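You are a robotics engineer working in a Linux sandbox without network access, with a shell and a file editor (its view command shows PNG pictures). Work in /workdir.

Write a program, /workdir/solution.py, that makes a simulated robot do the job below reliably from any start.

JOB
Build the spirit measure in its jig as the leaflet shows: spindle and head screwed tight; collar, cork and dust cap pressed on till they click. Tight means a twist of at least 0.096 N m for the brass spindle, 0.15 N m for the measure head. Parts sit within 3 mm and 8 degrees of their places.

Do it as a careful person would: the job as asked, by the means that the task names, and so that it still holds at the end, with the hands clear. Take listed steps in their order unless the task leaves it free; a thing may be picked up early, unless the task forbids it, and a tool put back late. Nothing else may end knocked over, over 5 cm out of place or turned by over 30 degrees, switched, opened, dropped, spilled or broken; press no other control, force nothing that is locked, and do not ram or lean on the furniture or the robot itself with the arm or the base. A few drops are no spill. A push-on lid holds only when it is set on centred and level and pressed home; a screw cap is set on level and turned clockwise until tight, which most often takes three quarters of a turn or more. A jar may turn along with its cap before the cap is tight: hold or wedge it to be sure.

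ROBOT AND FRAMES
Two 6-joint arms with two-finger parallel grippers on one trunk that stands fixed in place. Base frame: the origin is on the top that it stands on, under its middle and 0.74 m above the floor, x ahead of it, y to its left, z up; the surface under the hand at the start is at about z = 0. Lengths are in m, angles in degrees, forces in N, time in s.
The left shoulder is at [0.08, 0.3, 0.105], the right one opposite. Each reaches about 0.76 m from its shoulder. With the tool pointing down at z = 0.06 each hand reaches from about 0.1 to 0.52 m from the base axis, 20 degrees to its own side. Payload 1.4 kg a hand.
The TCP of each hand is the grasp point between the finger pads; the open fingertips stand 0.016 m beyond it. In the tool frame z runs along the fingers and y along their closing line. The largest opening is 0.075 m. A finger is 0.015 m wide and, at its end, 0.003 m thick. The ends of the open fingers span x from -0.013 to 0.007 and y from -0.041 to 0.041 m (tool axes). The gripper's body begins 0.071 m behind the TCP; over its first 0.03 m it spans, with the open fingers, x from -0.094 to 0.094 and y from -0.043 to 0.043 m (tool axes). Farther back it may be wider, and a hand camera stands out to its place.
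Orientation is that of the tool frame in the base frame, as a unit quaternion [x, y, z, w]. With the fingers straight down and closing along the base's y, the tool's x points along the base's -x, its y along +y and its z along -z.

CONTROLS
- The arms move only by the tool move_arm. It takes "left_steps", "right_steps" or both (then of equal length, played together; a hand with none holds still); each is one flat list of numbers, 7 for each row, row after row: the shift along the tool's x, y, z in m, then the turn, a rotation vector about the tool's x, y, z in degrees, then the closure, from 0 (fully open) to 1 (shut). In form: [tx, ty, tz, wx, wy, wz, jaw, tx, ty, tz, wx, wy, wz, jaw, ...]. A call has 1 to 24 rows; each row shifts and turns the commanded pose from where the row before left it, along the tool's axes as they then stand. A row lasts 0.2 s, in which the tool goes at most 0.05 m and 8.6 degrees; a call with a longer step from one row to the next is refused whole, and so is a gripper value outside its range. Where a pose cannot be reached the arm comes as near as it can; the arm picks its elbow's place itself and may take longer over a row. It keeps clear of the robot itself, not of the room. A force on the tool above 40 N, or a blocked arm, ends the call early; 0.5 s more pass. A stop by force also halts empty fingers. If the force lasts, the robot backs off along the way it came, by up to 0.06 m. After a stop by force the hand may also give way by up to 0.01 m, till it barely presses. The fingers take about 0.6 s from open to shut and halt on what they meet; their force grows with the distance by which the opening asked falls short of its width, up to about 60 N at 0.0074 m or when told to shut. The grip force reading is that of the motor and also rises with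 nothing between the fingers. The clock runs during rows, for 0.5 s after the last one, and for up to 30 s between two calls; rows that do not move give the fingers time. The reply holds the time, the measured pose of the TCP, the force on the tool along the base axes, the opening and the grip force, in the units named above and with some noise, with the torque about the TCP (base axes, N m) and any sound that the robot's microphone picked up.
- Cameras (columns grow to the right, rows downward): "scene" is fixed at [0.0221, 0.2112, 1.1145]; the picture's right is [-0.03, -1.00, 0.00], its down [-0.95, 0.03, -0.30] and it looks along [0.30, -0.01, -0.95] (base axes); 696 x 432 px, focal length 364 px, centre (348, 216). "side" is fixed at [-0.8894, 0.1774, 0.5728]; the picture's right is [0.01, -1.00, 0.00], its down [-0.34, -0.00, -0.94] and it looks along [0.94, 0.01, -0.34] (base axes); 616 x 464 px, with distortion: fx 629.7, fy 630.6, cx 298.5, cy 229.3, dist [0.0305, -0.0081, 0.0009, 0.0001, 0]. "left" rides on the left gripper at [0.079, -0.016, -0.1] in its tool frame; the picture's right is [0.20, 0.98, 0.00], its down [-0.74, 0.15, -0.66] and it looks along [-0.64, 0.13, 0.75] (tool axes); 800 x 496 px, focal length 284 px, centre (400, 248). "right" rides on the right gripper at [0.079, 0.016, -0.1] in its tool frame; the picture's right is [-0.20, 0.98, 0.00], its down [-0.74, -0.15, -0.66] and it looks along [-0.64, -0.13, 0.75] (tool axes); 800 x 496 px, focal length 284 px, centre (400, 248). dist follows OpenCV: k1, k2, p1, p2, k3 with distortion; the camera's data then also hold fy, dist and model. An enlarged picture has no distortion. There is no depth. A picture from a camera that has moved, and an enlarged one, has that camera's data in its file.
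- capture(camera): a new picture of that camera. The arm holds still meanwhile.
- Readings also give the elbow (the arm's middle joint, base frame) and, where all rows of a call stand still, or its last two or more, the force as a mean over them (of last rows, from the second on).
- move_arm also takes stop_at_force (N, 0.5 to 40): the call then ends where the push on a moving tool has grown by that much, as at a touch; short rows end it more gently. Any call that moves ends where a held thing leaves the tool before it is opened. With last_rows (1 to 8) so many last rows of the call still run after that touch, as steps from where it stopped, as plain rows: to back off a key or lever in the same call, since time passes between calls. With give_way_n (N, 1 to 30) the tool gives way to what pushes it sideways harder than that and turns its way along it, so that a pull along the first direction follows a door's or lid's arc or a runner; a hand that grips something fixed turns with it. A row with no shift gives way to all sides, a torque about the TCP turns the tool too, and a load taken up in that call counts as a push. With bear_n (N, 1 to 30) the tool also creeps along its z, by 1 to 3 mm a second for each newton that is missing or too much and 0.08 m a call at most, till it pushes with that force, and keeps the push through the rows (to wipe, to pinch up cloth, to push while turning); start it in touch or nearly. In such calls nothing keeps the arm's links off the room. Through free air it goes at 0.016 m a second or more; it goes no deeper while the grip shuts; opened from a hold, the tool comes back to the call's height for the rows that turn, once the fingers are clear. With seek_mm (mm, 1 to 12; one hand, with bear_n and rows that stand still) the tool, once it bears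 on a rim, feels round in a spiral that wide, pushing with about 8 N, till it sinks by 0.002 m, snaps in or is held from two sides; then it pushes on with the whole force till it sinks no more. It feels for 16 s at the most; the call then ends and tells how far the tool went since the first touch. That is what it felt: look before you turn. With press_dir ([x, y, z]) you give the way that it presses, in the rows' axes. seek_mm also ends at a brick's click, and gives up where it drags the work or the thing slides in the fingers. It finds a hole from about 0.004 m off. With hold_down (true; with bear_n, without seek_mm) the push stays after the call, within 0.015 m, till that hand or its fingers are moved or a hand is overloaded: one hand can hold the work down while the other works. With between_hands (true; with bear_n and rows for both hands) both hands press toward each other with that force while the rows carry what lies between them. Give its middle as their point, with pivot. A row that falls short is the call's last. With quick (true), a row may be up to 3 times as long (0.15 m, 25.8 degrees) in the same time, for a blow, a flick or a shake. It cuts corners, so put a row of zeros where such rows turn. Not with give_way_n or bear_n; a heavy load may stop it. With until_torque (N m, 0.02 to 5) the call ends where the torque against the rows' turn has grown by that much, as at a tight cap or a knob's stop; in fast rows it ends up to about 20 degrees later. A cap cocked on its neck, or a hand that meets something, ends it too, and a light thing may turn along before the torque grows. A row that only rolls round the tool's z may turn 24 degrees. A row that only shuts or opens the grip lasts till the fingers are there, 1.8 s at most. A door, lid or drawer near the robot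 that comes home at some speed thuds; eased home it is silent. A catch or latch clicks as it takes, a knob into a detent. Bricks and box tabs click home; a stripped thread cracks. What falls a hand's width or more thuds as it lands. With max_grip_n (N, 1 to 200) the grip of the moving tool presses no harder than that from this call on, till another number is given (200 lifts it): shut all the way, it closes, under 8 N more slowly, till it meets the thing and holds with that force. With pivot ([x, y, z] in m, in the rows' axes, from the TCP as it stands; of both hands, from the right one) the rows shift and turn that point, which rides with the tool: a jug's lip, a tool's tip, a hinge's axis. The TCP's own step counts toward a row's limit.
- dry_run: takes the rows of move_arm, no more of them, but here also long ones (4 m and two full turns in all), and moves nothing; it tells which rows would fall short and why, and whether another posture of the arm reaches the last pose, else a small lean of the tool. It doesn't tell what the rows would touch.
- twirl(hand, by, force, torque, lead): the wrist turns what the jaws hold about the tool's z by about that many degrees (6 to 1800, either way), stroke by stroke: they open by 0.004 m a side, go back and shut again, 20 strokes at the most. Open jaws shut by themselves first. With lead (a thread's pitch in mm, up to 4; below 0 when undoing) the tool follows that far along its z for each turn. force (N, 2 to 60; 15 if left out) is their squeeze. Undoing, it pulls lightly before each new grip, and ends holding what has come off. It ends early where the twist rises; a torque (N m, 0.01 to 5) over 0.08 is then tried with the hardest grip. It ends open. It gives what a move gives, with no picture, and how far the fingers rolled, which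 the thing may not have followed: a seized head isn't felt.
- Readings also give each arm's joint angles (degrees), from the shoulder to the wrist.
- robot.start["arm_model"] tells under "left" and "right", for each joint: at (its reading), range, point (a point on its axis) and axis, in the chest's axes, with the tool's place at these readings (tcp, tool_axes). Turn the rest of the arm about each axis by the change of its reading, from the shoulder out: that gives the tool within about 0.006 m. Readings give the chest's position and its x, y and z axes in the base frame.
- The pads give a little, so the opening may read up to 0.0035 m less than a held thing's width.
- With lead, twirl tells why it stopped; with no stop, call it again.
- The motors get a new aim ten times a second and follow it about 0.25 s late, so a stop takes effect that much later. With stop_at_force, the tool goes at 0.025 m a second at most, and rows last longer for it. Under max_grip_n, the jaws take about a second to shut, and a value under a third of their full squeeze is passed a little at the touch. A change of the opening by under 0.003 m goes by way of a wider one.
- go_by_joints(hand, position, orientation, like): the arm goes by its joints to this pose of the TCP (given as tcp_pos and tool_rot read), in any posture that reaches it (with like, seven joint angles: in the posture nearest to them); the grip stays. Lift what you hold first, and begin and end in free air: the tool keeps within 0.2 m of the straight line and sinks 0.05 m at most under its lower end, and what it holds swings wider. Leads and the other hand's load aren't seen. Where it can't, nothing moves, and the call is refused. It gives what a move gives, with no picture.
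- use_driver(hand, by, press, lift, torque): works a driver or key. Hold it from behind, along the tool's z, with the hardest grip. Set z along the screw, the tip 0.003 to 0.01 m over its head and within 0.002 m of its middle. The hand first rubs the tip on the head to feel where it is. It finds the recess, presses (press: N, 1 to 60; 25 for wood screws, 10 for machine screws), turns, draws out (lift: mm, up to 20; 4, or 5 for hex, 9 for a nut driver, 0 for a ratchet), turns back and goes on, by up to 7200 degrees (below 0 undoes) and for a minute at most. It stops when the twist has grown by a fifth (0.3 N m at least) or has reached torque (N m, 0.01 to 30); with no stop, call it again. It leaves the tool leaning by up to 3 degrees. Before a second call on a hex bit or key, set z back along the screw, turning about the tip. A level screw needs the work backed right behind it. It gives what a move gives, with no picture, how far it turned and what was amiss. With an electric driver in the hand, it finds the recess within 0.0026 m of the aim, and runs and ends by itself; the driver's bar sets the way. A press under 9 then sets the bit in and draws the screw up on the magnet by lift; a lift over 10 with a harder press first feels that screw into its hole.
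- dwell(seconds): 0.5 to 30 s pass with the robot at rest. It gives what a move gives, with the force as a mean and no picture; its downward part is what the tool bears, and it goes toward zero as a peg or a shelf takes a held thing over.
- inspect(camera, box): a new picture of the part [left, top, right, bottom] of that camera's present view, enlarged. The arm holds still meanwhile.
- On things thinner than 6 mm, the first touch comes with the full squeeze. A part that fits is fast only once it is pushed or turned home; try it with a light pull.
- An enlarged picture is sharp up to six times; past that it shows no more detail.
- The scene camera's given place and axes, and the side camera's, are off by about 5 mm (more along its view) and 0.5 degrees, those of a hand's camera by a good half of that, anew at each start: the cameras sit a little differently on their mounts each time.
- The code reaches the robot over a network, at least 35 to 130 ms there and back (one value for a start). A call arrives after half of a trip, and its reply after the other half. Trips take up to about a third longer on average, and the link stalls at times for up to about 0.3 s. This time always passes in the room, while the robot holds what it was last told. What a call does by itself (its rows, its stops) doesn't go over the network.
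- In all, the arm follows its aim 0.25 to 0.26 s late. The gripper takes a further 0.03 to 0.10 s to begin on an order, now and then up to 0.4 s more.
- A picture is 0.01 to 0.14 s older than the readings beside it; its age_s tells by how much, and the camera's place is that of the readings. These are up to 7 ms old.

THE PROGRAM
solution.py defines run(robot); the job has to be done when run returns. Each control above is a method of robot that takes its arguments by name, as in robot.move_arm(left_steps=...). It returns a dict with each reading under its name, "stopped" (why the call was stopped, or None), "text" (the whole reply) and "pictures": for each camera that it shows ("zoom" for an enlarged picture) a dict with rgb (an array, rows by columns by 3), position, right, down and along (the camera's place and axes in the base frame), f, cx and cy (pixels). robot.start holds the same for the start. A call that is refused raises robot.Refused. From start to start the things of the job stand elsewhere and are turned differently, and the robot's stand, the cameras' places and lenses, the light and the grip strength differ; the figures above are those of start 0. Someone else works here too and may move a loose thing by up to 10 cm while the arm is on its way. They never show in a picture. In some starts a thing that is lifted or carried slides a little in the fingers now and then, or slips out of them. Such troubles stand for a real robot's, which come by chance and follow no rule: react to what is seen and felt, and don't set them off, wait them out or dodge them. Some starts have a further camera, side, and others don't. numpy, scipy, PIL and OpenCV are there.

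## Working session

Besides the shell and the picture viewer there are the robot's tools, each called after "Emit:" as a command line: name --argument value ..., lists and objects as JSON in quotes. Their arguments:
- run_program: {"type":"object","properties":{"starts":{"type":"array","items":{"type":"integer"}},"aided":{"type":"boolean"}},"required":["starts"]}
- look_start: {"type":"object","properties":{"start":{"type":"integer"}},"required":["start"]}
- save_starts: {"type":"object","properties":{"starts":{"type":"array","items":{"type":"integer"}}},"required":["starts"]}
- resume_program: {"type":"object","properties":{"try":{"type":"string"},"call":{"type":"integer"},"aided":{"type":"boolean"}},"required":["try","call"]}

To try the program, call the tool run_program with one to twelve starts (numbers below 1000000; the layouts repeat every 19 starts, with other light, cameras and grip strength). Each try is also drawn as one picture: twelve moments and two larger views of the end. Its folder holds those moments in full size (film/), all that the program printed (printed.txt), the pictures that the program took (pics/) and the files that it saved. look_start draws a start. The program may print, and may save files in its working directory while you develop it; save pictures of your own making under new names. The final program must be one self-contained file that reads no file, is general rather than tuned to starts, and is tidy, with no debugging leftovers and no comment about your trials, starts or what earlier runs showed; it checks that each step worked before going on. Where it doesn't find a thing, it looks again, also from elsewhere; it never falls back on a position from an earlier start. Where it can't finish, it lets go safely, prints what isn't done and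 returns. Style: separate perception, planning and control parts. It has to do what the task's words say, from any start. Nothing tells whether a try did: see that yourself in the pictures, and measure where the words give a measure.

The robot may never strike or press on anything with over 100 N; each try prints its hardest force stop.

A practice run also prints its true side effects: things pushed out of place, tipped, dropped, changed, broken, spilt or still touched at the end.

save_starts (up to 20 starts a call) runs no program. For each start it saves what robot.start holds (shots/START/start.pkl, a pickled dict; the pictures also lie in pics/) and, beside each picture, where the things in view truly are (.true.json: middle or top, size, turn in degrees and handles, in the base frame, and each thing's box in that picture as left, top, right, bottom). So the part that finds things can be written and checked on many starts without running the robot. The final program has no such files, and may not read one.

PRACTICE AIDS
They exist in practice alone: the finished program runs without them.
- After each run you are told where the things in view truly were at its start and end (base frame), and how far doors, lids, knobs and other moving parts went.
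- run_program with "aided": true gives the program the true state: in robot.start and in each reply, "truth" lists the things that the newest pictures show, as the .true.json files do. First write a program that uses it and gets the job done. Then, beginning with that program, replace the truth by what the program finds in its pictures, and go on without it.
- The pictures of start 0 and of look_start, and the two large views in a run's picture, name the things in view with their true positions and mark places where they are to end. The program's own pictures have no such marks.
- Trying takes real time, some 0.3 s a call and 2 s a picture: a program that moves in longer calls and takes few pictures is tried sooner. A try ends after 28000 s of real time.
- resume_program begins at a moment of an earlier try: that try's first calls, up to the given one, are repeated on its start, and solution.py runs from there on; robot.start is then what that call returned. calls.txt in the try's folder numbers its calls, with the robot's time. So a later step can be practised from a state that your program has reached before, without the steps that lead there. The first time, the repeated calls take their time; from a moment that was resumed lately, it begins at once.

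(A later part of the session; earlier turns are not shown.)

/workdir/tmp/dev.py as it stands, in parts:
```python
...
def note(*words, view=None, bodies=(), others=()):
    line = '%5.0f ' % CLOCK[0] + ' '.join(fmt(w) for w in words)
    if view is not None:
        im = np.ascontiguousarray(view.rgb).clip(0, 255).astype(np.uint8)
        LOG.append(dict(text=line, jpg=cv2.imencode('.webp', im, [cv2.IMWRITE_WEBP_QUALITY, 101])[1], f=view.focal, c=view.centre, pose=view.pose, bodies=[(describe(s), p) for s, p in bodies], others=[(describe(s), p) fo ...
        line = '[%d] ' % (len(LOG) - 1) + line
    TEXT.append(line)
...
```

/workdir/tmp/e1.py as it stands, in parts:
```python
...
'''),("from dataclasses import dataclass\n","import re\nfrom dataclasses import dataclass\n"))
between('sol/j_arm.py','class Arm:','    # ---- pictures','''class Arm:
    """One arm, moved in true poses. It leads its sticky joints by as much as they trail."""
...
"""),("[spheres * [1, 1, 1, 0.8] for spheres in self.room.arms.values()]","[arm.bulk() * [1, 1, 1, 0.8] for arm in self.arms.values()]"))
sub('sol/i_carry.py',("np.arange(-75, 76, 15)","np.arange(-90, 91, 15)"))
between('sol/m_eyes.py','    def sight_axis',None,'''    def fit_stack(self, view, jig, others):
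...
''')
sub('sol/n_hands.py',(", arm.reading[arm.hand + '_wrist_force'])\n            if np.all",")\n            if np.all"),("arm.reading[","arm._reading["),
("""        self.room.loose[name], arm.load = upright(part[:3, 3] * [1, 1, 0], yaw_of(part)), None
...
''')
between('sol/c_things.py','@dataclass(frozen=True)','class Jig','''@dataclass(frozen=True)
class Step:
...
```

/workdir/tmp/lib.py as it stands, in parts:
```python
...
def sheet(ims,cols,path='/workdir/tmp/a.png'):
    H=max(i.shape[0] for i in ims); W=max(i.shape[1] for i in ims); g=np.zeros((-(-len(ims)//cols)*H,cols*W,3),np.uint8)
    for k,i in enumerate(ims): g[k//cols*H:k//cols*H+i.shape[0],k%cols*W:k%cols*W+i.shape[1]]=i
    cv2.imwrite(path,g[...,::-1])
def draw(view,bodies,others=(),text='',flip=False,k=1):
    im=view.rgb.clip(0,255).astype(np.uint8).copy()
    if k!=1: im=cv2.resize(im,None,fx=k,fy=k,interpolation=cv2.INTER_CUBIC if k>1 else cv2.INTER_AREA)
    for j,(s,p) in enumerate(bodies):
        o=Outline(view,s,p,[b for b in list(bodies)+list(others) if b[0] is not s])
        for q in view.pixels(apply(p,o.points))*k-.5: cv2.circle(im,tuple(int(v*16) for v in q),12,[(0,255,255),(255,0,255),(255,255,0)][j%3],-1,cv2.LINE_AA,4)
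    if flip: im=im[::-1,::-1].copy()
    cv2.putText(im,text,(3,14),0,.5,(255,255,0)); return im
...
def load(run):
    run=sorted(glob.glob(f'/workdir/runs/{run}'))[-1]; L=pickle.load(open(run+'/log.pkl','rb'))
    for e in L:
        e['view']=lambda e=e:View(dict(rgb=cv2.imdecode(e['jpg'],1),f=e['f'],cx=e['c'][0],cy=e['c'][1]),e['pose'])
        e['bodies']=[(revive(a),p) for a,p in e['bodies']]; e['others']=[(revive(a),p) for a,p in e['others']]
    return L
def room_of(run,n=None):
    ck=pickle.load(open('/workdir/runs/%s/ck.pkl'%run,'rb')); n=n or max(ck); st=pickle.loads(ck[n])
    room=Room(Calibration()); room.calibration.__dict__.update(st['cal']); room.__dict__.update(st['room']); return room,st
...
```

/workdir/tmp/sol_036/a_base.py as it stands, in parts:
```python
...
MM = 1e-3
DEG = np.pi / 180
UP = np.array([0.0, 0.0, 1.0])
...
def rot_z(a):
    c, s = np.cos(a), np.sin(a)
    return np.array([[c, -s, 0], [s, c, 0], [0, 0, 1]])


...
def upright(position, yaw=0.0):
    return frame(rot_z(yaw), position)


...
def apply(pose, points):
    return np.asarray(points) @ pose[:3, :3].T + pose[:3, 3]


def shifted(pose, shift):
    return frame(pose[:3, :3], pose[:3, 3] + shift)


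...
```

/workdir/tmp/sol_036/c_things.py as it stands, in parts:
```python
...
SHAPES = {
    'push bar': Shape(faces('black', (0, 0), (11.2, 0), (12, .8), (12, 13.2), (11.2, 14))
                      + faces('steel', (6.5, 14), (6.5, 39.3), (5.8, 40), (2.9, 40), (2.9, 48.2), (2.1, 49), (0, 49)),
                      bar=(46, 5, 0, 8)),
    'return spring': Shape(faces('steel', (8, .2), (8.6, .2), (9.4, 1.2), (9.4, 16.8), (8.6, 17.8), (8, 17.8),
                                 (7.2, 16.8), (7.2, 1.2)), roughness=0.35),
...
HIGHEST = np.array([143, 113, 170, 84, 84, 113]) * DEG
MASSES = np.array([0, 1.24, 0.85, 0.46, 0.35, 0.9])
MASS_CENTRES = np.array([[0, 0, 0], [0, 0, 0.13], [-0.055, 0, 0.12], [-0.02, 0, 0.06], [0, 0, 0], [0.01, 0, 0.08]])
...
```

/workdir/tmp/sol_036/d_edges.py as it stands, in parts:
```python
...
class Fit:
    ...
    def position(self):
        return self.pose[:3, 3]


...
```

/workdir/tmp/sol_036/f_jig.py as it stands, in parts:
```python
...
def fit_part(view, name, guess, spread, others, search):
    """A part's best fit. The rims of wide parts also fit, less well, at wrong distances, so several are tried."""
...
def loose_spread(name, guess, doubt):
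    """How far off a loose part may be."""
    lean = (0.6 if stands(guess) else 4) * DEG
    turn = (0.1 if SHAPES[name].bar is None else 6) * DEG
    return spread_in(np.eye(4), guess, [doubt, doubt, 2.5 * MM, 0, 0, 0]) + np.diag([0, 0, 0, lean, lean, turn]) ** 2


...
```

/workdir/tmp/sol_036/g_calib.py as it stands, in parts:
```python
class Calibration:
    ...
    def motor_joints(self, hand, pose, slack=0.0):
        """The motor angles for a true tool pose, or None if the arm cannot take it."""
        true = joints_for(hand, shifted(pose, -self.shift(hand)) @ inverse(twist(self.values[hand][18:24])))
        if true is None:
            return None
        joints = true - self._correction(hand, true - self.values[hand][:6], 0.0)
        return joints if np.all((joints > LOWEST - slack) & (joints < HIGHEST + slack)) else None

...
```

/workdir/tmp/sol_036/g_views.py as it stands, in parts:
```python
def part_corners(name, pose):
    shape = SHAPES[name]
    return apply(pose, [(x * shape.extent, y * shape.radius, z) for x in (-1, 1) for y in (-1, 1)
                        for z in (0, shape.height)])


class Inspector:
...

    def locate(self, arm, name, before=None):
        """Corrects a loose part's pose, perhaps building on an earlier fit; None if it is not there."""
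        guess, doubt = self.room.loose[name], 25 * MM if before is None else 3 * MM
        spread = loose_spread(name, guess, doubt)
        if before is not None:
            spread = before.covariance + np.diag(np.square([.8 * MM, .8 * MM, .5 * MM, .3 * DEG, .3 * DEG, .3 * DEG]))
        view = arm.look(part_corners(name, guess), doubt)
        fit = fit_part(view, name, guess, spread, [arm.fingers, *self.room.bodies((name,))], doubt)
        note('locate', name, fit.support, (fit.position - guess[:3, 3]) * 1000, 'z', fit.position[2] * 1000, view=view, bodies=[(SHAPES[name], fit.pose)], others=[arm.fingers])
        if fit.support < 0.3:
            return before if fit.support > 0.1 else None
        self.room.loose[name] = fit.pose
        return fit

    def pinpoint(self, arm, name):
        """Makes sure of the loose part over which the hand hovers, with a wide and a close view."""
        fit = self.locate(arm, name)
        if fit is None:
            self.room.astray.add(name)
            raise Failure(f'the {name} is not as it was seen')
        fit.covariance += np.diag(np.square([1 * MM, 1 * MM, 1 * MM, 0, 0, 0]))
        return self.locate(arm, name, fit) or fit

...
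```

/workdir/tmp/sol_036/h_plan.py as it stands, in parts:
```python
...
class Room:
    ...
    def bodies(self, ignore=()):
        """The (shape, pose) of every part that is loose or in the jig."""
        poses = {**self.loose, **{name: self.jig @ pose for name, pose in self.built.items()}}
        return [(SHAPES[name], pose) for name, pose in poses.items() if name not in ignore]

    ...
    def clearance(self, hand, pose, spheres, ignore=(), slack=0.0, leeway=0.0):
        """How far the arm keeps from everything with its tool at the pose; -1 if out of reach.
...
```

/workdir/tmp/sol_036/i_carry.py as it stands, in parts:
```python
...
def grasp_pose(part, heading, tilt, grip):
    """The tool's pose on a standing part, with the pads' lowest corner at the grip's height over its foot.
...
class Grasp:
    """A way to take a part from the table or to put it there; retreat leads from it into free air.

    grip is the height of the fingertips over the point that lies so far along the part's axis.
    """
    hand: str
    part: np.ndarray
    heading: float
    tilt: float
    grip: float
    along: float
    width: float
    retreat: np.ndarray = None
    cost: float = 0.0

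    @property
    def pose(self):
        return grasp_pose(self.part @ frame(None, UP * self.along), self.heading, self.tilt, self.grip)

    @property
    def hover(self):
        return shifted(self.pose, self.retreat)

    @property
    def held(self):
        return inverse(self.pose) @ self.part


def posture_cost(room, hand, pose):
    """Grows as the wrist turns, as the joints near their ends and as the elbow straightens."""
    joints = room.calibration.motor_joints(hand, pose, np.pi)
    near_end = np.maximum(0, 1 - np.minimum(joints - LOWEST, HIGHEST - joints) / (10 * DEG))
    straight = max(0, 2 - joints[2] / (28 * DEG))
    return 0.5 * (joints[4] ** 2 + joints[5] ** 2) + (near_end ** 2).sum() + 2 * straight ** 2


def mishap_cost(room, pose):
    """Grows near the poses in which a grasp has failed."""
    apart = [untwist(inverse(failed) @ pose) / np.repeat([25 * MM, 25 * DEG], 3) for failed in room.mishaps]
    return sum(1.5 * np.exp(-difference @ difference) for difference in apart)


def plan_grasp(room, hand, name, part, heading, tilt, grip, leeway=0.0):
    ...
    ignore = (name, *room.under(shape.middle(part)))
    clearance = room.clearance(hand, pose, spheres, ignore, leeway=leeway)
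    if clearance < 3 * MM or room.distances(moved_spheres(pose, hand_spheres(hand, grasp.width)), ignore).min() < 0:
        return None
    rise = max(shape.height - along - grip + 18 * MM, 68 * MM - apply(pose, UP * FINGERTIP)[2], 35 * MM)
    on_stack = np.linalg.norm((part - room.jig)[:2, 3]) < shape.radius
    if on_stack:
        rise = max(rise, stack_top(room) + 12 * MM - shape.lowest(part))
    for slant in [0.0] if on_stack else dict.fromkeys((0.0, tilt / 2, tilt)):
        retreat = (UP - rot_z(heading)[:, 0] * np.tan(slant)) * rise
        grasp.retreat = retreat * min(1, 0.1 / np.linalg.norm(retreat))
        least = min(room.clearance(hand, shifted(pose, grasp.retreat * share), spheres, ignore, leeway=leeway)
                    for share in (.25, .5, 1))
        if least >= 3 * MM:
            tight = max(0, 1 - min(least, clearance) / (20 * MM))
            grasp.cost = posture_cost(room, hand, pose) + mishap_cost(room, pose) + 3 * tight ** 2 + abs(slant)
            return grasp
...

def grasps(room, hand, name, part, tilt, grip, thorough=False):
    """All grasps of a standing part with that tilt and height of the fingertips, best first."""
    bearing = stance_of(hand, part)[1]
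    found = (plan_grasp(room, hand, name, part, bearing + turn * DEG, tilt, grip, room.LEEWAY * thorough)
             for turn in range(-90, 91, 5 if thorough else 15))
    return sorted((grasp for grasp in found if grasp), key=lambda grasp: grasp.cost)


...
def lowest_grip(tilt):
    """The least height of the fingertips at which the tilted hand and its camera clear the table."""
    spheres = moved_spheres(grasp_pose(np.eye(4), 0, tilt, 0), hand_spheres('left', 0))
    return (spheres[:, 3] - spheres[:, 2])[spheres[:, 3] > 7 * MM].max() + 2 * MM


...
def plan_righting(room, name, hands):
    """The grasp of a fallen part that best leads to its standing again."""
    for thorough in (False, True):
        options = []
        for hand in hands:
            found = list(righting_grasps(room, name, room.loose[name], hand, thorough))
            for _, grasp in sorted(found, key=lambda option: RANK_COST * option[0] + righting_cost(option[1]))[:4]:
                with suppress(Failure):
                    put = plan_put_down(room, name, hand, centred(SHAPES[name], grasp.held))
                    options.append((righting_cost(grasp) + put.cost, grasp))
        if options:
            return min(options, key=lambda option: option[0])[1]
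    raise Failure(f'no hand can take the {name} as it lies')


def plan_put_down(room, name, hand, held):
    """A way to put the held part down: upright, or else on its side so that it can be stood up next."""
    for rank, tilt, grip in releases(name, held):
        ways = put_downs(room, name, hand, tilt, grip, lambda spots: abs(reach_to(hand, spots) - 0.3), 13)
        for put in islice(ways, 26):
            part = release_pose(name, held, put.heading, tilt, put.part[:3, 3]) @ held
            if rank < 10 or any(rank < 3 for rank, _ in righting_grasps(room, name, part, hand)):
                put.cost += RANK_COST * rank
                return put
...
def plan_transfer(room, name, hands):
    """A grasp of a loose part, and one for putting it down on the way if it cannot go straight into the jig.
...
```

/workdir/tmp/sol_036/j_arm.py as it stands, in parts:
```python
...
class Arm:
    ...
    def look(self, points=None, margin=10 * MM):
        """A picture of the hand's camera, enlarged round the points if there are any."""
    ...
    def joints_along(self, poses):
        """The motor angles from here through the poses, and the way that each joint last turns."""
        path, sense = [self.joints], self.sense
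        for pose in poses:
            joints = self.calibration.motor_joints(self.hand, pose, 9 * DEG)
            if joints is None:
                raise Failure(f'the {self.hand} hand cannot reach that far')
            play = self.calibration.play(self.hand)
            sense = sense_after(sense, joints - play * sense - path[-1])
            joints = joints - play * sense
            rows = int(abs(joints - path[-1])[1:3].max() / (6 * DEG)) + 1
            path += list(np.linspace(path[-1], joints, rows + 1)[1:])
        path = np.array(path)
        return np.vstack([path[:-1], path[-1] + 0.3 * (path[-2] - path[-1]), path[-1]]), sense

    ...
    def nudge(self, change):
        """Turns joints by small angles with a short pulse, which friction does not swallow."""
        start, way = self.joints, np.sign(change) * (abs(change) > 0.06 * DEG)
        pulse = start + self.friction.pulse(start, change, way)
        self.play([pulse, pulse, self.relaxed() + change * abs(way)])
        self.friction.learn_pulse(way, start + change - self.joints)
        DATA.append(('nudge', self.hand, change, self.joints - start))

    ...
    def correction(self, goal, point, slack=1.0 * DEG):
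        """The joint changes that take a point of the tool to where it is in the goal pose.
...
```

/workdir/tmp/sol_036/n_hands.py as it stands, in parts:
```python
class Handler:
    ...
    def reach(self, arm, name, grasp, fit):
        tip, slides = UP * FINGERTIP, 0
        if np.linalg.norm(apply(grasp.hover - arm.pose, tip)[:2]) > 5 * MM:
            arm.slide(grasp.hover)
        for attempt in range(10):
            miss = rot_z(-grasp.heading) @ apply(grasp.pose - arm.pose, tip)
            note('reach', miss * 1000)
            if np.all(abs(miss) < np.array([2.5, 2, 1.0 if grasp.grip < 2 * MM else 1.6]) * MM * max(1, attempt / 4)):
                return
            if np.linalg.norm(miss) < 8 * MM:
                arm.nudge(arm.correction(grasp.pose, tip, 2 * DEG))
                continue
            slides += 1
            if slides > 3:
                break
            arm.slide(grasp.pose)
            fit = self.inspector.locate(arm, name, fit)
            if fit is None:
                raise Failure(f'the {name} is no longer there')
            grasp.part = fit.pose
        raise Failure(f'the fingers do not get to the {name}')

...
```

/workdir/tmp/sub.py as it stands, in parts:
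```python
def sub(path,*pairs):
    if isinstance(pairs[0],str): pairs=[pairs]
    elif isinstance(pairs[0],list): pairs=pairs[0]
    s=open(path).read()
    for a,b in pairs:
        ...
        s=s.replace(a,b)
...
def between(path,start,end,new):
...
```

```bash
cd /workdir; for r in 224 262 281; do echo == $r; awk '/checkpoint ready/{f=1} f' runs/037_start$r/notes.txt | grep -v "seen:\|checkpoint\|  true" | cut -c1-215 | head -48; done
```

```text
== 224
  140 grasp right 72.00 10.99 grip 55.32
  151    play 44 lead [ 1.5  -0.97  1.09] q [73.57 22.08 16.08] model [-0.36 -0.35 -0.02] [2.59 1.5  2.05] F [8.2, 0.3, -0.3] tip [ 780.88 -158.91   84.27]
[26]   152 locate measure head 0.70 [8.43 1.03 2.04] z 1.85
[27]   152 locate measure head 0.77 [-0.03 -0.03  0.01] z 1.87
  152 grasp right 72.00 10.94 grip 57.26
  172    play 5 lead [-2.56  0.63 -1.18] q [71.2  25.11 13.82] model [-0.42 -0.28 -0.09] [2.49 1.4  1.95] F [4.7, 0.8, -1.0] tip [ 781.92 -160.78   98.02]
[29]   172 locate measure head 0.78 [ 1.36  0.03 -0.43] z 1.43
[30]   172 locate measure head 0.90 [ 0.21 -0.01 -0.09] z 1.35
  172 grasp right 72.00 10.92 grip 57.78
  191    play 9 lead [-2.62 -0.89 -1.07] q [58.32 52.2   1.38] model [-0.37 -0.32 -0.02] [2.35 1.34 1.84] F [-8.3, -2.3, -3.3] tip [ 753.93 -165.36   82.58]
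[32]   192 locate measure head 0.86 [-8.54 -2.02 -1.72] z -0.37
[33]   192 locate measure head 0.83 [ 0.04 -0.01  0.05] z -0.32
  192 reach [ 29.85  -0.72 -21.93]
  197    play 8 lead [ 2.6  -0.61  1.44] q [71.37 31.28  7.08] model [-0.39 -0.4   0.04] [2.45 1.23 1.75] F [3.3, 1.2, 0.7] tip [ 785.34 -160.24   71.47]
[34]   197 locate measure head 0.72 [ 0.52 -0.28  0.26] z -0.06
  197 reach [ -2.46  -0.54 -13.83]
  199    play 5 lead [ 1.17  1.45 -1.73] q [71.73 30.91  7.09] model [-0.34 -0.32  0.01] [2.51 1.11 1.71] F [2.2, 1.3, 0.9] tip [ 785.6  -159.83   69.41]
[35]   199 locate measure head 0.66 [ 0.34  0.06 -0.04] z -0.10
  199 reach [ -2.68  -0.46 -12.19]
  201    play 5 lead [-0.39  1.98 -1.89] q [72.2  30.01  7.51] model [-0.34 -0.27  0.01] [2.52 1.19 1.71] F [0.7, 0.1, -0.5] tip [ 786.33 -159.84   69.48]
[36]   201 locate measure head 0.67 [0.49 0.6  0.07] z -0.03
  201 reach [ -2.63  -0.43 -12.08]
  201 FAILURE the fingers do not get to the measure head
  203    play 1 lead [ 0.14 -1.02  0.3 ] q [72.57 29.19  7.91] model [-0.34 -0.19  0.01] [2.52 1.31 1.71] F [1.5, 0.1, 0.1] tip [ 786.71 -159.18   69.89]
  205    play 6 lead [-2.95  0.9  -0.99] q [70.58 28.39  8.3 ] model [-0.34 -0.19  0.01] [2.51 1.31 1.72] F [-0.2, -0.3, -1.3] tip [ 788.08 -158.73  101.02]
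[37]   209 attitude measure head 0.84 274 0.90 19.54 rests lean 1.69 [ 781.71 -160.76   30.71] low -0.90
  209 grasp right 72.00 10.92 grip 55.41
  227    play 13 lead [ 1.   -0.99  0.76] q [74.47 21.59 16.61] model [-0.34 -0.27  0.03] [2.5  1.17 1.73] F [8.9, 2.2, -1.9] tip [ 780.6  -160.84   75.09]
[39]   228 locate measure head 0.67 [7.49 1.77 1.92] z 1.64
[40]   228 locate measure head 0.70 [ 0.1  -0.08  0.01] z 1.65
  228 grasp right 72.00 10.93 grip 57.48
  246    play 5 lead [-1.41 -2.05  0.18] q [69.77 28.4  12.42] model [-0.41 -0.23 -0.05] [2.36 1.13 1.62] F [-11.6, -2.1, -2.4] tip [ 779.53 -160.05   94.33]
  246 SHORT [-0.08  1.37 -2.94  1.85 -0.04 -0.  ]
[42]   247 locate measure head 0.71 [-0.25 -0.14 -1.15] z 0.50
[43]   247 locate measure head 0.84 [ 0.19 -0.05 -0.06] z 0.44
  247 grasp right 70.00 10.92 grip 57.93
  265    play 7 lead [-3.13 -0.31 -1.3 ] q [60.07 47.61  6.51] model [-0.39 -0.23 -0.04] [2.29 1.13 1.6 ] F [-6.4, -1.9, -3.1] tip [ 753.69 -165.3    79.2 ]
[45]   266 locate measure head 0.71 [-6.4  -0.64 -0.73] z -0.29
[46]   266 locate measure head 0.81 [-0.23 -0.06 -0.06] z -0.34
  266 grasp right 72.00 10.97 grip 55.47
  277    play 4 lead [-3.07  1.87 -2.47] q [59.35 48.83  2.7 ] model [-0.43 -0.31 -0.02] [2.34 1.01 1.57] F [6.8, 1.3, 0.7] tip [ 759.5  -164.31   92.66]
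[48]   278 locate measure head 0.81 [ 0.65 -0.23  0.04] z -0.30
[49]   278 locate measure head 0.92 [ 0.49  0.03 -0.13] z -0.43
  278 reach [ 23.75  -0.83 -38.18]
  282    play 7 lead [2.22 1.   1.04] q [72.52 28.8   7.58] model [-0.48 -0.23 -0.09] [2.48 1.13 1.69] F [5.6, 1.3, 1.6] tip [ 788.28 -158.74   75.57]
  282 SHORT [-0.04  0.22  2.37 -0.55  0.01 -0.03]
[50]   282 locate measure head 0.74 [ 0.07  0.08 -0.25] z -0.68
  282 reach [ -4.65  -0.46 -20.16]
== 262
  135 grasp right 72.00 10.93 grip 55.36
  145    play 44 lead [-0.17  0.44  0.27] q [75.18 20.59 17.09] model [-0.37 -0.36  0.05] [2.62 1.6  2.09] F [9.2, 1.2, -1.5] tip [ 782.2  -156.76   71.58]
  145 SHORT [-0.25 -2.41  2.4  -1.88  0.25  0.31]
[26]   146 locate measure head 0.71 [6.44 1.72 1.76] z 1.53
[27]   146 locate measure head 0.74 [-0.33 -0.1   0.13] z 1.66
  151    play 9 lead [-1.71 -0.35 -0.72] q [59.69 47.61  2.71] model [-0.35 -0.36  0.05] [2.52 1.61 2.1 ] F [-17.9, -2.4, -2.7] tip [ 764.78 -163.86   98.46]
  151 reach [ 26.33   0.32 -41.47]
  154    play 9 lead [-0.92  1.12 -0.28] q [79.52 20.21 13.71] model [-0.3  -0.44  0.13] [2.52 1.49 1.97] F [9.8, 1.6, -2.3] tip [ 787.51 -157.52   32.74]
  154 SHORT [-0.11 -3.14  3.05 -2.39  0.12  0.11]
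[28]   154 locate measure head 0.02 [ 0.22 -0.97  0.03] z 1.69
  154 FAILURE the measure head is no longer there
  156    play 1 lead [-0.16  1.44  0.74] q [79.7  17.71 13.32] model [-0.3  -0.44  0.13] [2.53 1.49 1.98] F [-0.6, -0.6, 1.4] tip [ 792.5  -155.98   52.38]
  158    play 8 lead [-3.28  0.79 -0.88] q [72.72 26.3   7.48] model [-0.29 -0.44  0.13] [2.5  1.49 2.  ] F [-1.9, -0.6, -1.1] tip [ 794.42 -155.94   93.9 ]
[29]   162 attitude measure head 0.82 273 0.91 18.62 rests lean 1.67 [ 782.52 -160.67   30.54] low -1.06
  162 grasp right 72.00 10.91 grip 55.58
  180    play 12 lead [ 0.67 -0.35 -0.03] q [73.07 23.95 16.05] model [-0.31 -0.54  0.11] [2.52 1.33 1.95] F [9.5, 1.5, -1.3] tip [ 780.46 -159.37   75.04]
  180 SHORT [-0.12 -1.54  1.53 -2.09  0.04 -0.2 ]
[31]   181 locate measure head 0.71 [7.1  1.44 1.69] z 1.24
[32]   181 locate measure head 0.75 [-0.51 -0.03  0.2 ] z 1.44
  186    play 8 lead [-1.41 -0.37 -0.42] q [59.31 47.62  2.41] model [-0.29 -0.54  0.11] [2.43 1.34 1.96] F [-15.4, -2.7, -2.8] tip [ 765.22 -162.84  104.23]
  186 reach [ 25.19  -1.3  -47.27]
  188    play 9 lead [-0.24  1.78 -0.63] q [78.09 21.11 13.23] model [-0.23 -0.62  0.19] [2.43 1.22 1.83] F [7.5, 0.8, -1.3] tip [ 788.56 -158.13   45.5 ]
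  188 SHORT [-0.06 -2.43  3.62 -2.66  0.1  -0.24]
[33]   188 locate measure head 0.08 [ 0.09 -0.54 -0.17] z 1.27
  188 FAILURE the measure head is no longer there
  190    play 1 lead [ 0.4  -1.82  1.08] q [77.68 21.49 12.49] model [-0.23 -0.62  0.19] [2.43 1.22 1.83] F [8.3, 2.4, -0.4] tip [ 789.53 -156.81   50.4 ]
  192    play 7 lead [-2.38 -1.2  -1.06] q [70.85 29.77  7.99] model [-0.23 -0.62  0.19] [2.4  1.22 1.84] F [-8.2, -1.5, -2.8] tip [ 788.28 -157.57   86.48]
[34]   196 attitude measure head 0.83 274 0.91 19.10 rests lean 1.62 [ 782.36 -159.65   30.67] low -0.92
  196 grasp right 72.00 5.99 grip 55.45
  213    play 12 lead [-0.72  1.35 -1.83] q [75.28 20.6  18.82] model [-0.2  -0.78  0.26] [2.36 0.97 1.77] F [0.3, 0.3, -3.1] tip [ 778.19 -160.1    64.23]
  213 SHORT [-0.05 -2.88  3.1  -3.88 -0.17 -0.47]
[36]   214 locate measure head 0.70 [8.13 1.08 1.23] z 0.91
[37]   214 locate measure head 0.79 [-0.08  0.11 -0.01] z 0.90
  214 grasp right 72.00 5.96 grip 58.23
  232    play 5 lead [-0.97 -1.38 -0.32] q [69.28 27.49 13.  ] model [-0.2  -0.78  0.26] [2.34 0.97 1.79] F [-6.3, -1.6, 0.3] tip [ 781.56 -160.05  105.83]
[39]   233 locate measure head 0.71 [ 0.58 -0.26 -0.41] z 0.49
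[40]   233 locate measure head 0.80 [-0.1  -0.04  0.  ] z 0.49
  233 grasp right 70.00 10.93 grip 57.88
  252    play 7 lead [-3.15 -0.86 -1.48] q [60.3  47.58  6.97] model [-0.1  -0.86  0.34] [2.15 0.86 1.65] F [-7.8, -0.9, -3.7] tip [ 754.87 -165.24   74.56]
[42]   252 locate measure head 0.76 [-7.68 -0.88 -1.09] z -0.60
[43]   252 locate measure head 0.83 [ 0.18  0.01 -0.11] z -0.71
  252 reach [ 27.33  -0.57 -23.9 ]
  257    play 8 lead [-0.16  0.23 -0.32] q [77.36 22.27 16.09] model [-0.2  -0.93  0.33] [2.37 0.75 1.67] F [8.9, 1.2, -2.3] tip [ 780.21 -159.92   34.31]
  257 SHORT [-0.07 -2.33  1.9  -2.32 -0.21 -0.  ]
[44]   257 locate measure head 0.08 [-0.19  1.3  -0.26] z -0.97
  257 FAILURE the measure head is no longer there
  259    play 1 lead [-0.9   0.95 -0.06] q [78.22 19.59 16.57] model [-0.2  -0.93  0.33] [2.37 0.75 1.67] F [8.2, 2.1, 0.6] tip [ 783.47 -158.67   43.51]
  261    play 7 lead [-1.62 -3.33  0.09] q [69.84 30.8  10.44] model [-0.19 -0.93  0.32] [2.34 0.76 1.69] F [-7.4, -1.1, -3.5] tip [ 781.66 -159.5    80.88]
== 281
  129 grasp right 72.00 10.96 grip 55.38
  139    play 40 lead [ 2.51 -2.57 -1.31] q [59.51 48.79  2.29] model [-0.44 -0.15 -0.11] [2.5  1.53 2.04] F [-0.4, 0.4, -0.5] tip [ 759.42 -161.04   91.43]
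[24]   140 locate measure head 0.78 [-1.33 -3.39  0.37] z 0.12
[25]   140 locate measure head 0.87 [ 0.1  -0.04 -0.02] z 0.09
  144    play 4 lead [-2.91  1.2  -1.53] q [59.2  49.39  2.11] model [-0.4  -0.22 -0.05] [2.55 1.63 1.94] F [7.5, 0.9, 0.2] tip [ 759.9  -169.41   91.06]
  144 reach [ 25.01   1.73 -35.59]
  146    play 8 lead [ 2.47 -0.82  1.98] q [72.2  30.24  7.24] model [-0.43 -0.24 -0.05] [2.65 1.61 1.94] F [4.7, 1.0, 0.2] tip [ 786.92 -164.32   67.61]
[26]   146 locate measure head 0.09 [-0.32  0.31  0.19] z 0.28
  146 FAILURE the measure head is no longer there
  148    play 1 lead [-1.3   1.32 -0.66] q [73.5  27.57  8.56] model [-0.41 -0.16 -0.04] [2.69 1.49 1.95] F [4.4, 1.1, -0.7] tip [ 788.67 -165.03   68.14]
  150    play 6 lead [-3.38  1.46 -2.24] q [72.07 25.18 10.7 ] model [-0.41 -0.16 -0.04] [2.67 1.49 1.96] F [-0.6, -0.3, -1.3] tip [ 788.9  -165.74   98.02]
[27]   153 attitude measure head 0.83 276 0.93 19.48 rests lean 1.98 [ 779.89 -160.65   30.81] low -0.90
  153 grasp right 72.00 10.95 grip 55.30
  172    play 13 lead [-1.11  3.54 -1.77] q [75.85 18.17 18.89] model [-0.42 -0.18 -0.08] [2.71 1.43 1.93] F [6.0, 0.2, -1.7] tip [ 779.87 -161.89   75.56]
  172 SHORT [ 0.03 -3.38  5.16 -3.64 -0.24 -0.05]
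[29]   173 locate measure head 0.73 [6.72 1.74 2.14] z 1.96
[30]   173 locate measure head 0.71 [-0.18 -0.09  0.1 ] z 2.07
  178    play 9 lead [-1.71  0.51 -1.2 ] q [59.5 46.5  3.6] model [-0.4  -0.19 -0.08] [2.61 1.45 1.95] F [-16.5, -2.9, -1.4] tip [ 762.78 -164.49  105.64]
  178 reach [ 25.49   0.83 -48.32]
  181    play 9 lead [ 0.89 -0.64  0.48] q [77.97 21.5  13.32] model [-0.35 -0.24 -0.01] [2.61 1.35 1.84] F [9.4, 2.2, -1.8] tip [ 785.18 -160.08   42.63]
[31]   181 locate measure head 0.02 [-0.09  0.43  0.02] z 2.09
  181 FAILURE the measure head is no longer there
  182    play 1 lead [-0.83  0.95 -0.09] q [78.68 19.39 13.8 ] model [-0.43 -0.17 -0.09] [2.49 1.23 1.72] F [7.5, 1.5, 1.0] tip [ 787.43 -159.99   49.24]
  184    play 7 lead [-4.59  2.   -2.24] q [73.32 25.72  9.93] model [-0.43 -0.17 -0.09] [2.47 1.24 1.73] F [-5.0, -0.7, -2.8] tip [ 788.18 -160.49   80.23]
[32]   188 attitude measure head 0.85 278 0.93 20.49 rests lean 1.92 [ 779.87 -159.97   30.7 ] low -0.99
  188 grasp right 72.00 11.00 grip 55.41
  206    play 12 lead [-1.06  0.93 -0.77] q [75.69 20.81 17.82] model [-0.47 -0.17 -0.1 ] [2.54 1.22 1.79] F [12.0, 1.7, -2.9] tip [ 777.99 -162.09   60.13]
  206 SHORT [ 0.   -3.12  2.32 -2.47 -0.19 -0.06]
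[34]   206 locate measure head 0.78 [7.64 1.18 1.65] z 1.37
[35]   206 locate measure head 0.76 [-0.43 -0.08  0.2 ] z 1.57
  206 grasp right 72.00 5.98 grip 57.56
  225    play 5 lead [-2.03 -1.67 -0.52] q [69.89 28.38 13.17] model [-0.47 -0.17 -0.11] [2.52 1.23 1.8 ] F [-6.1, -1.0, -2.0] tip [ 776.87 -160.6    89.1 ]
  225 SHORT [-0.01  0.96 -2.72  1.38  0.01 -0.2 ]
[37]   226 locate measure head 0.84 [-0.97 -2.33 -0.42] z 1.15
[38]   226 locate measure head 0.90 [ 0.19 -0.04  0.04] z 1.19
  226 grasp right 72.00 10.81 grip 57.94
  238    play 7 lead [-3.23 -0.76 -2.2 ] q [60.88 47.66  4.88] model [-0.45 -0.17 -0.1 ] [2.45 1.23 1.79] F [-9.4, -1.8, -3.4] tip [ 756.99 -166.83   73.9 ]
[40]   239 locate measure head 0.75 [-5.99  3.19 -1.34] z -0.15
[41]   239 locate measure head 0.80 [-0.27 -0.05  0.1 ] z -0.06
  239 reach [ 22.49   3.94 -24.4 ]
  244    play 6 lead [2.29 0.15 0.45] q [70.78 32.08  7.7 ] model [-0.5  -0.26 -0.13] [2.57 1.11 1.84] F [6.4, 1.5, 1.1] tip [ 781.96 -158.98   68.46]
[42]   244 locate measure head 0.69 [ 0.79 -2.4   0.7 ] z 0.65
  244 reach [ -0.93  -1.83 -11.73]
  246    play 4 lead [ 0.47  2.75 -2.67] q [71.37 31.09  7.42] model [-0.48 -0.18 -0.13] [2.6  0.99 1.84] F [2.3, 0.3, 0.8] tip [ 784.06 -158.72   70.04]
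[43]   246 locate measure head 0.68 [ 0.4   0.72 -0.67] z -0.02
  246 reach [ -2.94   0.9  -14.92]
  248    play 5 lead [-2.14  1.79 -2.06] q [71.17 31.68  6.88] model [-0.48 -0.1  -0.19] [2.6  1.11 1.93] F [0.0, 0.2, 0.3] tip [ 784.48 -160.52   69.94]
[44]   248 locate measure head 0.68 [0.32 1.03 0.65] z 0.63
```

```bash
cd /workdir; cat > tmp/t_far.py <<'E'
exec(open('/workdir/tmp/lib.py').read())
for run in ('037_start224','037_start262','037_start281','037_start243'):
    room,st=room_of(run); c=room.calibration; print(run,c.values['right'][:18]/DEG)
    part=upright([.7825,-.160,0])
    for tilt in (66,68,70,72):
        p=grasp_pose(part,10.9*DEG,tilt*DEG,56*MM); j=c.motor_joints('right',p,9); j2=c.motor_joints('right',shifted(p,UP*.035),9)
        print(tilt,None if j is None else j/DEG,None if j2 is None else j2/DEG,'lowest grip %.1f'%(lowest_grip(tilt*DEG)*1000))
D=pickle.load(open('/workdir/runs/037_start224/data.pkl','rb'))
for d in D:
    if d[0]=='call' and 190<d[1]<206: print(d[1],d[3]/DEG,d[4]/DEG)
E
python tmp/t_far.py; grep -n "stopped\|reach" runs/037_start224/notes.txt | head
```

```text
037_start224 [ 0.41 -0.27 -0.72 -2.77  1.48 -1.51  0.    0.03  0.04  0.14  0.25 -0.   -0.12 -0.    0.01 -0.03 -0.08 -0.04]
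66 None None lowest grip 40.7
68 None None lowest grip 45.6
70 [10.03 75.43 23.74 13.72 -1.78  1.36] None lowest grip 50.4
72 [10.03 71.28 33.87  5.75 -1.79  1.37] [10.03 73.53 21.38 15.99 -1.79  1.37] lowest grip 55.1
037_start262 [ 0.33 -0.35 -0.73 -2.68  1.49 -1.5   0.    0.03  0.04  0.14  0.25 -0.   -0.04  0.   -0.01 -0.04 -0.03 -0.05]
66 None None lowest grip 40.7
68 None None lowest grip 45.6
70 [10.09 73.07 28.39 11.47 -1.94  1.3 ] None lowest grip 50.4
72 [10.09 69.87 36.56  4.5  -1.95  1.32] [10.09 70.81 26.73 13.39 -1.95  1.32] lowest grip 55.1
037_start281 [ 0.45 -0.22 -0.9  -2.74  1.49 -1.6   0.    0.03  0.05  0.17  0.28 -0.   -0.17  0.   -0.   -0.05 -0.02  0.01]
66 None None lowest grip 40.7
68 None None lowest grip 45.6
70 [10.06 76.92 20.36 15.73 -1.78  1.45] None lowest grip 50.4
72 [10.06 71.71 32.64  6.66 -1.78  1.47] None lowest grip 55.1
037_start243 [ 0.4  -0.4  -0.53 -2.98  1.39 -1.57  0.    0.03  0.05  0.07  0.17 -0.   -0.07 -0.01  0.01 -0.02 -0.03 -0.01]
66 None None lowest grip 40.7
68 None None lowest grip 45.6
70 [10.07 75.59 23.32 14.49 -1.78  1.44] None lowest grip 50.4
72 [10.07 71.36 33.59  6.45 -1.79  1.45] [10.07 73.77 20.78 16.84 -1.79  1.45] lowest grip 55.1
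191.3 [10.   58.05 49.96  2.15 -1.96  1.32] [10.03 58.32 52.2   1.38 -2.02  1.3 ]
197.2 [10.03 71.52 31.9   6.78 -1.97  1.31] [10.02 71.37 31.28  7.08 -2.02  1.27]
199.3 [ 9.99 71.89 31.25  7.07 -1.98  1.3 ] [10.06 71.73 30.91  7.09 -1.94  1.27]
201.4 [ 9.99 72.14 30.8   7.32 -1.98  1.3 ] [10.09 72.2  30.01  7.51 -1.93  1.28]
203.2 [10.07 72.71 28.18  8.22 -1.95  1.29] [10.08 72.57 29.19  7.91 -2.04  1.3 ]
205.2 [10.09 70.14 27.98  9.02 -2.03  1.31] [10.1  70.58 28.39  8.3  -2.    1.31]
49:  192 reach [ 29.85  -0.72 -21.93]
52:  197 reach [ -2.46  -0.54 -13.83]
55:  199 reach [ -2.68  -0.46 -12.19]
58:  201 reach [ -2.63  -0.43 -12.08]
86:  278 reach [ 23.75  -0.83 -38.18]
90:  282 reach [ -4.65  -0.46 -20.16]
93:  284 reach [-1.54 -0.42 -7.83]
95:  286 reach [ 1.24 -0.28 -1.18]
```

```bash
cd /workdir; for r in 281 224 243; do echo == $r; grep "reach \[\|shut\|held\|FAIL" runs/037_start$r/notes.txt | cut -c1-150 | tail -9; done; grep -h -B1 "shut" runs/02[1-9]_start*/notes.txt runs/030_start*/notes.txt | grep -A1 "reach \[" | grep -B1 "shut measure head [0-9]\.\|shut measure head 1[0-9]\." | head -30; grep -h "grasp \(left\|right\) [4-7][0-9]" runs/02[1-9]_start*/notes.txt | awk '{print $4}' | sort | uniq -c
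```

```text
== 281
  248 FAILURE the fingers do not get to the measure head
  326 reach [ 26.9   -0.94 -20.42]
  330 reach [-0.56 -0.8  -9.97]
  332 reach [-2.01 -0.37  4.43]
  334 reach [1.29 0.07 7.3 ]
  335 reach [-2.99 -0.23 -8.59]
  336 reach [1.45 0.56 0.86]
  339 shut measure head 0.00 29.20
  339 FAILURE the fingers missed the measure head
== 224
  199 reach [ -2.68  -0.46 -12.19]
  201 reach [ -2.63  -0.43 -12.08]
  201 FAILURE the fingers do not get to the measure head
  278 reach [ 23.75  -0.83 -38.18]
  282 reach [ -4.65  -0.46 -20.16]
  284 reach [-1.54 -0.42 -7.83]
  286 reach [ 1.24 -0.28 -1.18]
  288 shut measure head 8.80 28.70
[52]   290 held measure head 0.60 [60.3  -0.24 34.16] [ 0.34 -0.24 -0.66] [-53.83   0.43]
== 243
  190 reach [ 25.67  -0.85 -29.75]
  192 reach [ -2.53  -3.03 -13.55]
  194 reach [ 0.01  0.54 -5.95]
  196 reach [0.52 0.33 1.66]
  197 reach [ 0.11 -0.24  0.73]
  200 shut measure head 8.30 33.70
[34]   202 held measure head 0.57 [60.53 -0.74 31.73] [ 1.41 -0.74 -0.82] [-54.11   0.79]
  166 reach [-0.11 -0.42 -1.29]
  169 shut measure head 9.00 21.10
--
  160 reach [-1.2   1.01  1.07]
  163 shut measure head 8.80 39.00
--
  255 reach [ 0.04 -0.12 -1.43]
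  257 shut measure head 8.30 39.20
--
  184 reach [ 0.94 -0.17  1.35]
  186 shut measure head 8.80 26.60
--
  856 reach [ 0.31 -0.28 -0.96]
  858 shut measure head 8.20 37.10
--
 1140 reach [ 0.23 -0.15 -1.51]
 1143 shut measure head 0.00 13.10
--
 1214 reach [-1.36  1.27 -0.89]
 1217 shut measure head 8.80 39.60
--
  778 reach [ 0.84  0.81 -0.72]
  781 shut measure head 8.80 16.40
     14 40.00
      4 44.00
     86 46.00
      9 48.00
      6 52.00
      3 58.00
     17 70.00
     24 72.00
```

```bash
cd /workdir; cat > tmp/edit.py <<'E'
exec(open('/workdir/tmp/sub.py').read())
f='sol/n_hands.py'
between(f,"        for attempt in range(10):\n            miss = rot_z","            slides += 1","""        for attempt in range(12):
            miss = rot_z(-grasp.heading) @ apply(grasp.aim - arm.pose, tip)
            note('reach', miss * 1000)
            upward = 2.2 if arm.stretched else 1.0 if grasp.grip < 2 * MM else 1.6
            if np.all(abs(miss) < np.r_[2.5, np.array([2, upward]) * np.clip(attempt / 4, 1, 2)] * MM):
                return
            if np.linalg.norm(miss) < (25 if slides and arm.stretched else 8) * MM:
                arm.nudge(arm.correction(grasp.aim, tip, (5 if arm.stretched else 2) * DEG))
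                continue
""")
f='sol/i_carry.py'
sub(f,"""    @property
    def hover(self):
""","""    @property
    def aim(self):
        \"\"\"A little deeper than the pose where the fingers lie flat, lest they squeeze the part out.\"\"\"
        return shifted(self.pose, rot_z(self.heading)[:, 0] * np.interp(self.tilt / DEG, [45, 65], [0, 3.5 * MM]))

    @property
    def hover(self):
""")
between(f,"    for slant in [0.0] if on_stack","def grasps(","""    options = []
    for slant in [0.0] if on_stack else dict.fromkeys((0.0, tilt / 2, tilt)):
        retreat = (UP - rot_z(heading)[:, 0] * np.tan(slant)) * rise
        retreat *= min(1, 0.1 / np.linalg.norm(retreat))
        least = min(room.clearance(hand, shifted(pose, retreat * share), spheres, ignore, leeway=leeway)
                    for share in (.25, .5, 1))
        if least >= 3 * MM:
            tight = max(0, 1 - min(least, clearance) / (20 * MM))
            stretch = max(0, STRETCHED - room.calibration.motor_joints(hand, shifted(pose, retreat))[2])
            options.append((3 * tight ** 2 + abs(slant) + 4 * stretch, retreat))
            if not stretch:
                break
    if not options:
        return None
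    grasp.cost, grasp.retreat = min(options, key=lambda option: option[0])
    grasp.cost += posture_cost(room, hand, pose) + mishap_cost(room, pose)
    return grasp


""")
sub('sol/c_things.py',"MASSES = np.array([0, 1.24","STRETCHED = 45 * DEG    # below this angle of the elbow, small moves of the tool take large ones of the joints\nMASSES = np.array([0, 1.24")
f='sol/j_arm.py'
sub(f,"""    @property
    def fingers(self):
""","""    @property
    def stretched(self):
        return self.joints[2] < STRETCHED

    @property
    def fingers(self):
""")
sub(f,"rows = int(abs(joints - path[-1])[1:3].max() / (6 * DEG)) + 1","rows = int(abs(joints - path[-1])[1:3].max() / ((2 if joints[2] < STRETCHED else 6) * DEG)) + 1")
f='sol/g_views.py'
between(f,"    def locate(","    def pinpoint(","""    def locate(self, arm, name, before=None):
        \"\"\"Corrects a loose part's pose, perhaps building on an earlier fit; None if it is not there.\"\"\"
        guess, doubt = self.room.loose[name], 25 * MM if before is None else 3 * MM
        spread = loose_spread(name, guess, doubt)
        if before is not None:
            spread = before.covariance + np.diag(np.square([.8 * MM, .8 * MM, .5 * MM, .3 * DEG, .3 * DEG, .3 * DEG]))
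        view, others = arm.look(part_corners(name, guess), doubt), [arm.fingers, *self.room.bodies((name,))]
        fit = fit_part(view, name, guess, spread, others, doubt)
        note('locate', name, fit.support, (fit.position - guess[:3, 3]) * 1000, 'z', fit.position[2] * 1000, view=view, bodies=[(SHAPES[name], fit.pose)], others=[arm.fingers])
        if fit.support < 0.3 and before is not None:
            view = arm.look(part_corners(name, guess), 10 * MM)
            wider = fit_part(view, name, guess, loose_spread(name, guess, 10 * MM), others, 10 * MM)
            note('wider', name, wider.support, (wider.position - guess[:3, 3]) * 1000, view=view, bodies=[(SHAPES[name], wider.pose)], others=[arm.fingers])
            fit = wider if wider.support > 0.45 else fit
        if fit.support < 0.3:
            return before if fit.support > 0.1 else None
        self.room.loose[name] = fit.pose
        return fit

""")
E
python tmp/edit.py; cat tmp/sub.py; sed -n '/def reach/,/def grip/p' sol/n_hands.py; sed -n '/^def fit_part/,/^$/p' sol/f_jig.py; cat > tmp/t_far2.py <<'E'
exec(open('/workdir/tmp/lib.py').read())
L=load('037_start281'); e=L[26]; v=e['view'](); print(e['text'])
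S=SHAPES['measure head']; g=e['bodies'][0][1]
w=fit_part(v,'measure head',g,loose_spread('measure head',g,10*MM),e['others'],10*MM); print(w.support,(w.position-g[:3,3])*1000)
ims=[draw(v,e['bodies'],e['others'],flip=True,k=.6),draw(v,[(S,w.pose)],e['others'],flip=True,k=.6)]
L=load('037_start262')
for i in (28,33):
    e=L[i]; v=e['view'](); g=e['bodies'][0][1]; w=fit_part(v,'measure head',g,loose_spread('measure head',g,10*MM),e['others'],10*MM); print(w.support,(w.position-g[:3,3])*1000)
    ims+=[draw(v,e['bodies'],e['others'],flip=True,k=.6),draw(v,[(S,w.pose)],e['others'],flip=True,k=.6)]
sheet(ims,2)
for run in ('037_start224','037_start262','037_start281','037_start243'):
    ck=pickle.load(open('/workdir/runs/%s/ck.pkl'%run,'rb')); room,st=room_of(run,min(ck)); t=time.time()
    for x in (0,.003,.006):
        room.loose['measure head']=upright([.7825+x,-.160,0])
        try:
            take,put=plan_transfer(room,'measure head',['left','right']); print(run,x,take.tilt/DEG,take.grip,take.retreat,room.calibration.motor_joints('right',take.hover)/DEG,room.calibration.motor_joints('right',take.pose)/DEG,take.part[:3,3],time.time()-t)
        except Failure as f: print(f)
E
python tmp/t_far2.py
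```

```text
def sub(path,*pairs):
    if isinstance(pairs[0],str): pairs=[pairs]
    elif isinstance(pairs[0],list): pairs=pairs[0]
    s=open(path).read()
    for a,b in pairs:
        if a not in s: print('!!! NOT FOUND in',path,repr(a[:90]))
        s=s.replace(a,b)
    open(path,'w').write(s)
def between(path,start,end,new):
    s=open(path).read(); a=s.index(start); b=s.index(end,a) if end else len(s)
    open(path,'w').write(s[:a]+new+s[b:])
    def reach(self, arm, name, grasp, fit):
        tip, slides = UP * FINGERTIP, 0
        if np.linalg.norm(apply(grasp.hover - arm.pose, tip)[:2]) > 5 * MM:
            arm.slide(grasp.hover)
        for attempt in range(12):
            miss = rot_z(-grasp.heading) @ apply(grasp.aim - arm.pose, tip)
            note('reach', miss * 1000)
            upward = 2.2 if arm.stretched else 1.0 if grasp.grip < 2 * MM else 1.6
            if np.all(abs(miss) < np.r_[2.5, np.array([2, upward]) * np.clip(attempt / 4, 1, 2)] * MM):
                return
            if np.linalg.norm(miss) < (25 if slides and arm.stretched else 8) * MM:
                arm.nudge(arm.correction(grasp.aim, tip, (5 if arm.stretched else 2) * DEG))
                continue
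            slides += 1
            if slides > 3:
                break
            arm.slide(grasp.pose)
            fit = self.inspector.locate(arm, name, fit)
            if fit is None:
                raise Failure(f'the {name} is no longer there')
            grasp.part = fit.pose
        raise Failure(f'the fingers do not get to the {name}')

    def grip(self, arm, name, grasp):
def fit_part(view, name, guess, spread, others, search):
    """A part's best fit. The rims of wide parts also fit, less well, at wrong distances, so several are tried."""
    shape = SHAPES[name]
    best = first = best_fit(view, shape, guess, spread, others, search)
    if shape.extent > 15 * MM and 0.15 < first.support < 0.7:
        sight = unit(first.position - view.eye)
        along = np.r_[sight @ guess[:3, :3], 0, 0, 0] * 2.5 * MM
        for farther in np.array([-3, 3, -6, 6]) * MM:
            other = fit_outline(view, shape, guess, spread + np.outer(along, along), others,
                                start=shifted(first.pose, sight * farther))
            if other.support > max(best.support, first.support + 0.08):
                best = other
    return best

  146 locate measure head 0.09 [-0.32  0.31  0.19] z 0.28
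0.6338512252401822 [-1.58  5.17  0.5 ]
0.04681594317715099 [-1.44 -0.34  1.51]
0.07969022317418961 [-0.13 -0.06  0.  ]
037_start224 0 72.0 0.055129631617075056 [-0.02 -0.    0.04] [ 9.99 58.67 50.73  1.52 -1.9   1.34] [10.01 71.29 34.04  5.56 -1.87  1.35] [ 0.78 -0.16  0.  ] 7.297919988632202
037_start224 0.003 72.0 0.055129631617075056 [-0.02 -0.    0.04] [ 9.95 59.77 48.63  2.52 -1.89  1.34] [ 9.97 73.39 29.84  7.66 -1.87  1.35] [ 0.79 -0.16  0.  ] 14.4841947555542
037_start224 0.006 72.0 0.055129631617075056 [-0.02 -0.    0.04] [ 9.91 60.93 46.41  3.58 -1.89  1.34] [ 9.93 76.29 23.99 10.61 -1.87  1.35] [ 0.79 -0.16  0.  ] 21.594825267791748
037_start262 0 70.0 0.0583670105720097 [-0.02 -0.    0.04] [10.05 59.65 46.21  7.09 -2.04  1.26] [10.07 73.18 27.63 12.12 -2.02  1.27] [ 0.78 -0.16  0.  ] 7.482419729232788
037_start262 0.003 72.0 0.055129631617075056 [-0.02 -0.    0.04] [10.   58.91 50.15  1.89 -2.05  1.28] [10.03 71.71 33.11  6.12 -2.02  1.29] [ 0.79 -0.16  0.  ] 14.764424562454224
037_start262 0.006 72.0 0.055129631617075056 [-0.02 -0.    0.04] [ 9.96 60.03 48.03  2.9  -2.04  1.28] [ 9.99 73.94 28.63  8.36 -2.02  1.29] [ 0.79 -0.16  0.  ] 21.920283555984497
037_start281 0 72.0 0.055129631617075056 [-0.02 -0.    0.04] [10.02 58.86 49.98  2.19 -1.88  1.43] [10.04 71.71 32.83  6.47 -1.86  1.44] [ 0.78 -0.16  0.  ] 7.284054279327393
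037_start281 0.003 72.0 0.055129631617075056 [-0.02 -0.    0.04] [ 9.98 59.98 47.83  3.21 -1.88  1.44] [10.   74.   28.24  8.76 -1.86  1.44] [ 0.79 -0.16  0.  ] 14.503472328186035
037_start281 0.006 70.0 0.0583670105720097 [-0.02 -0.    0.04] [ 9.94 59.18 46.86  7.   -1.87  1.42] [ 9.96 72.27 29.19 11.55 -1.85  1.43] [ 0.78 -0.16  0.  ] 28.0324547290802
037_start243 0 72.0 0.055129631617075056 [-0.02 -0.    0.04] [10.03 58.77 50.41  2.24 -1.89  1.42] [10.05 71.37 33.76  6.26 -1.87  1.43] [ 0.78 -0.16  0.  ] 7.342444896697998
037_start243 0.003 72.0 0.055129631617075056 [-0.02 -0.    0.04] [ 9.99 59.87 48.31  3.24 -1.89  1.42] [10.01 73.47 29.55  8.36 -1.87  1.43] [ 0.79 -0.16  0.  ] 14.735907793045044
037_start243 0.006 72.0 0.055129631617075056 [-0.02 -0.    0.04] [ 9.95 61.03 46.08  4.3  -1.88  1.42] [ 9.97 76.39 23.68 11.32 -1.86  1.43] [ 0.79 -0.16  0.  ] 22.05288028717041
```

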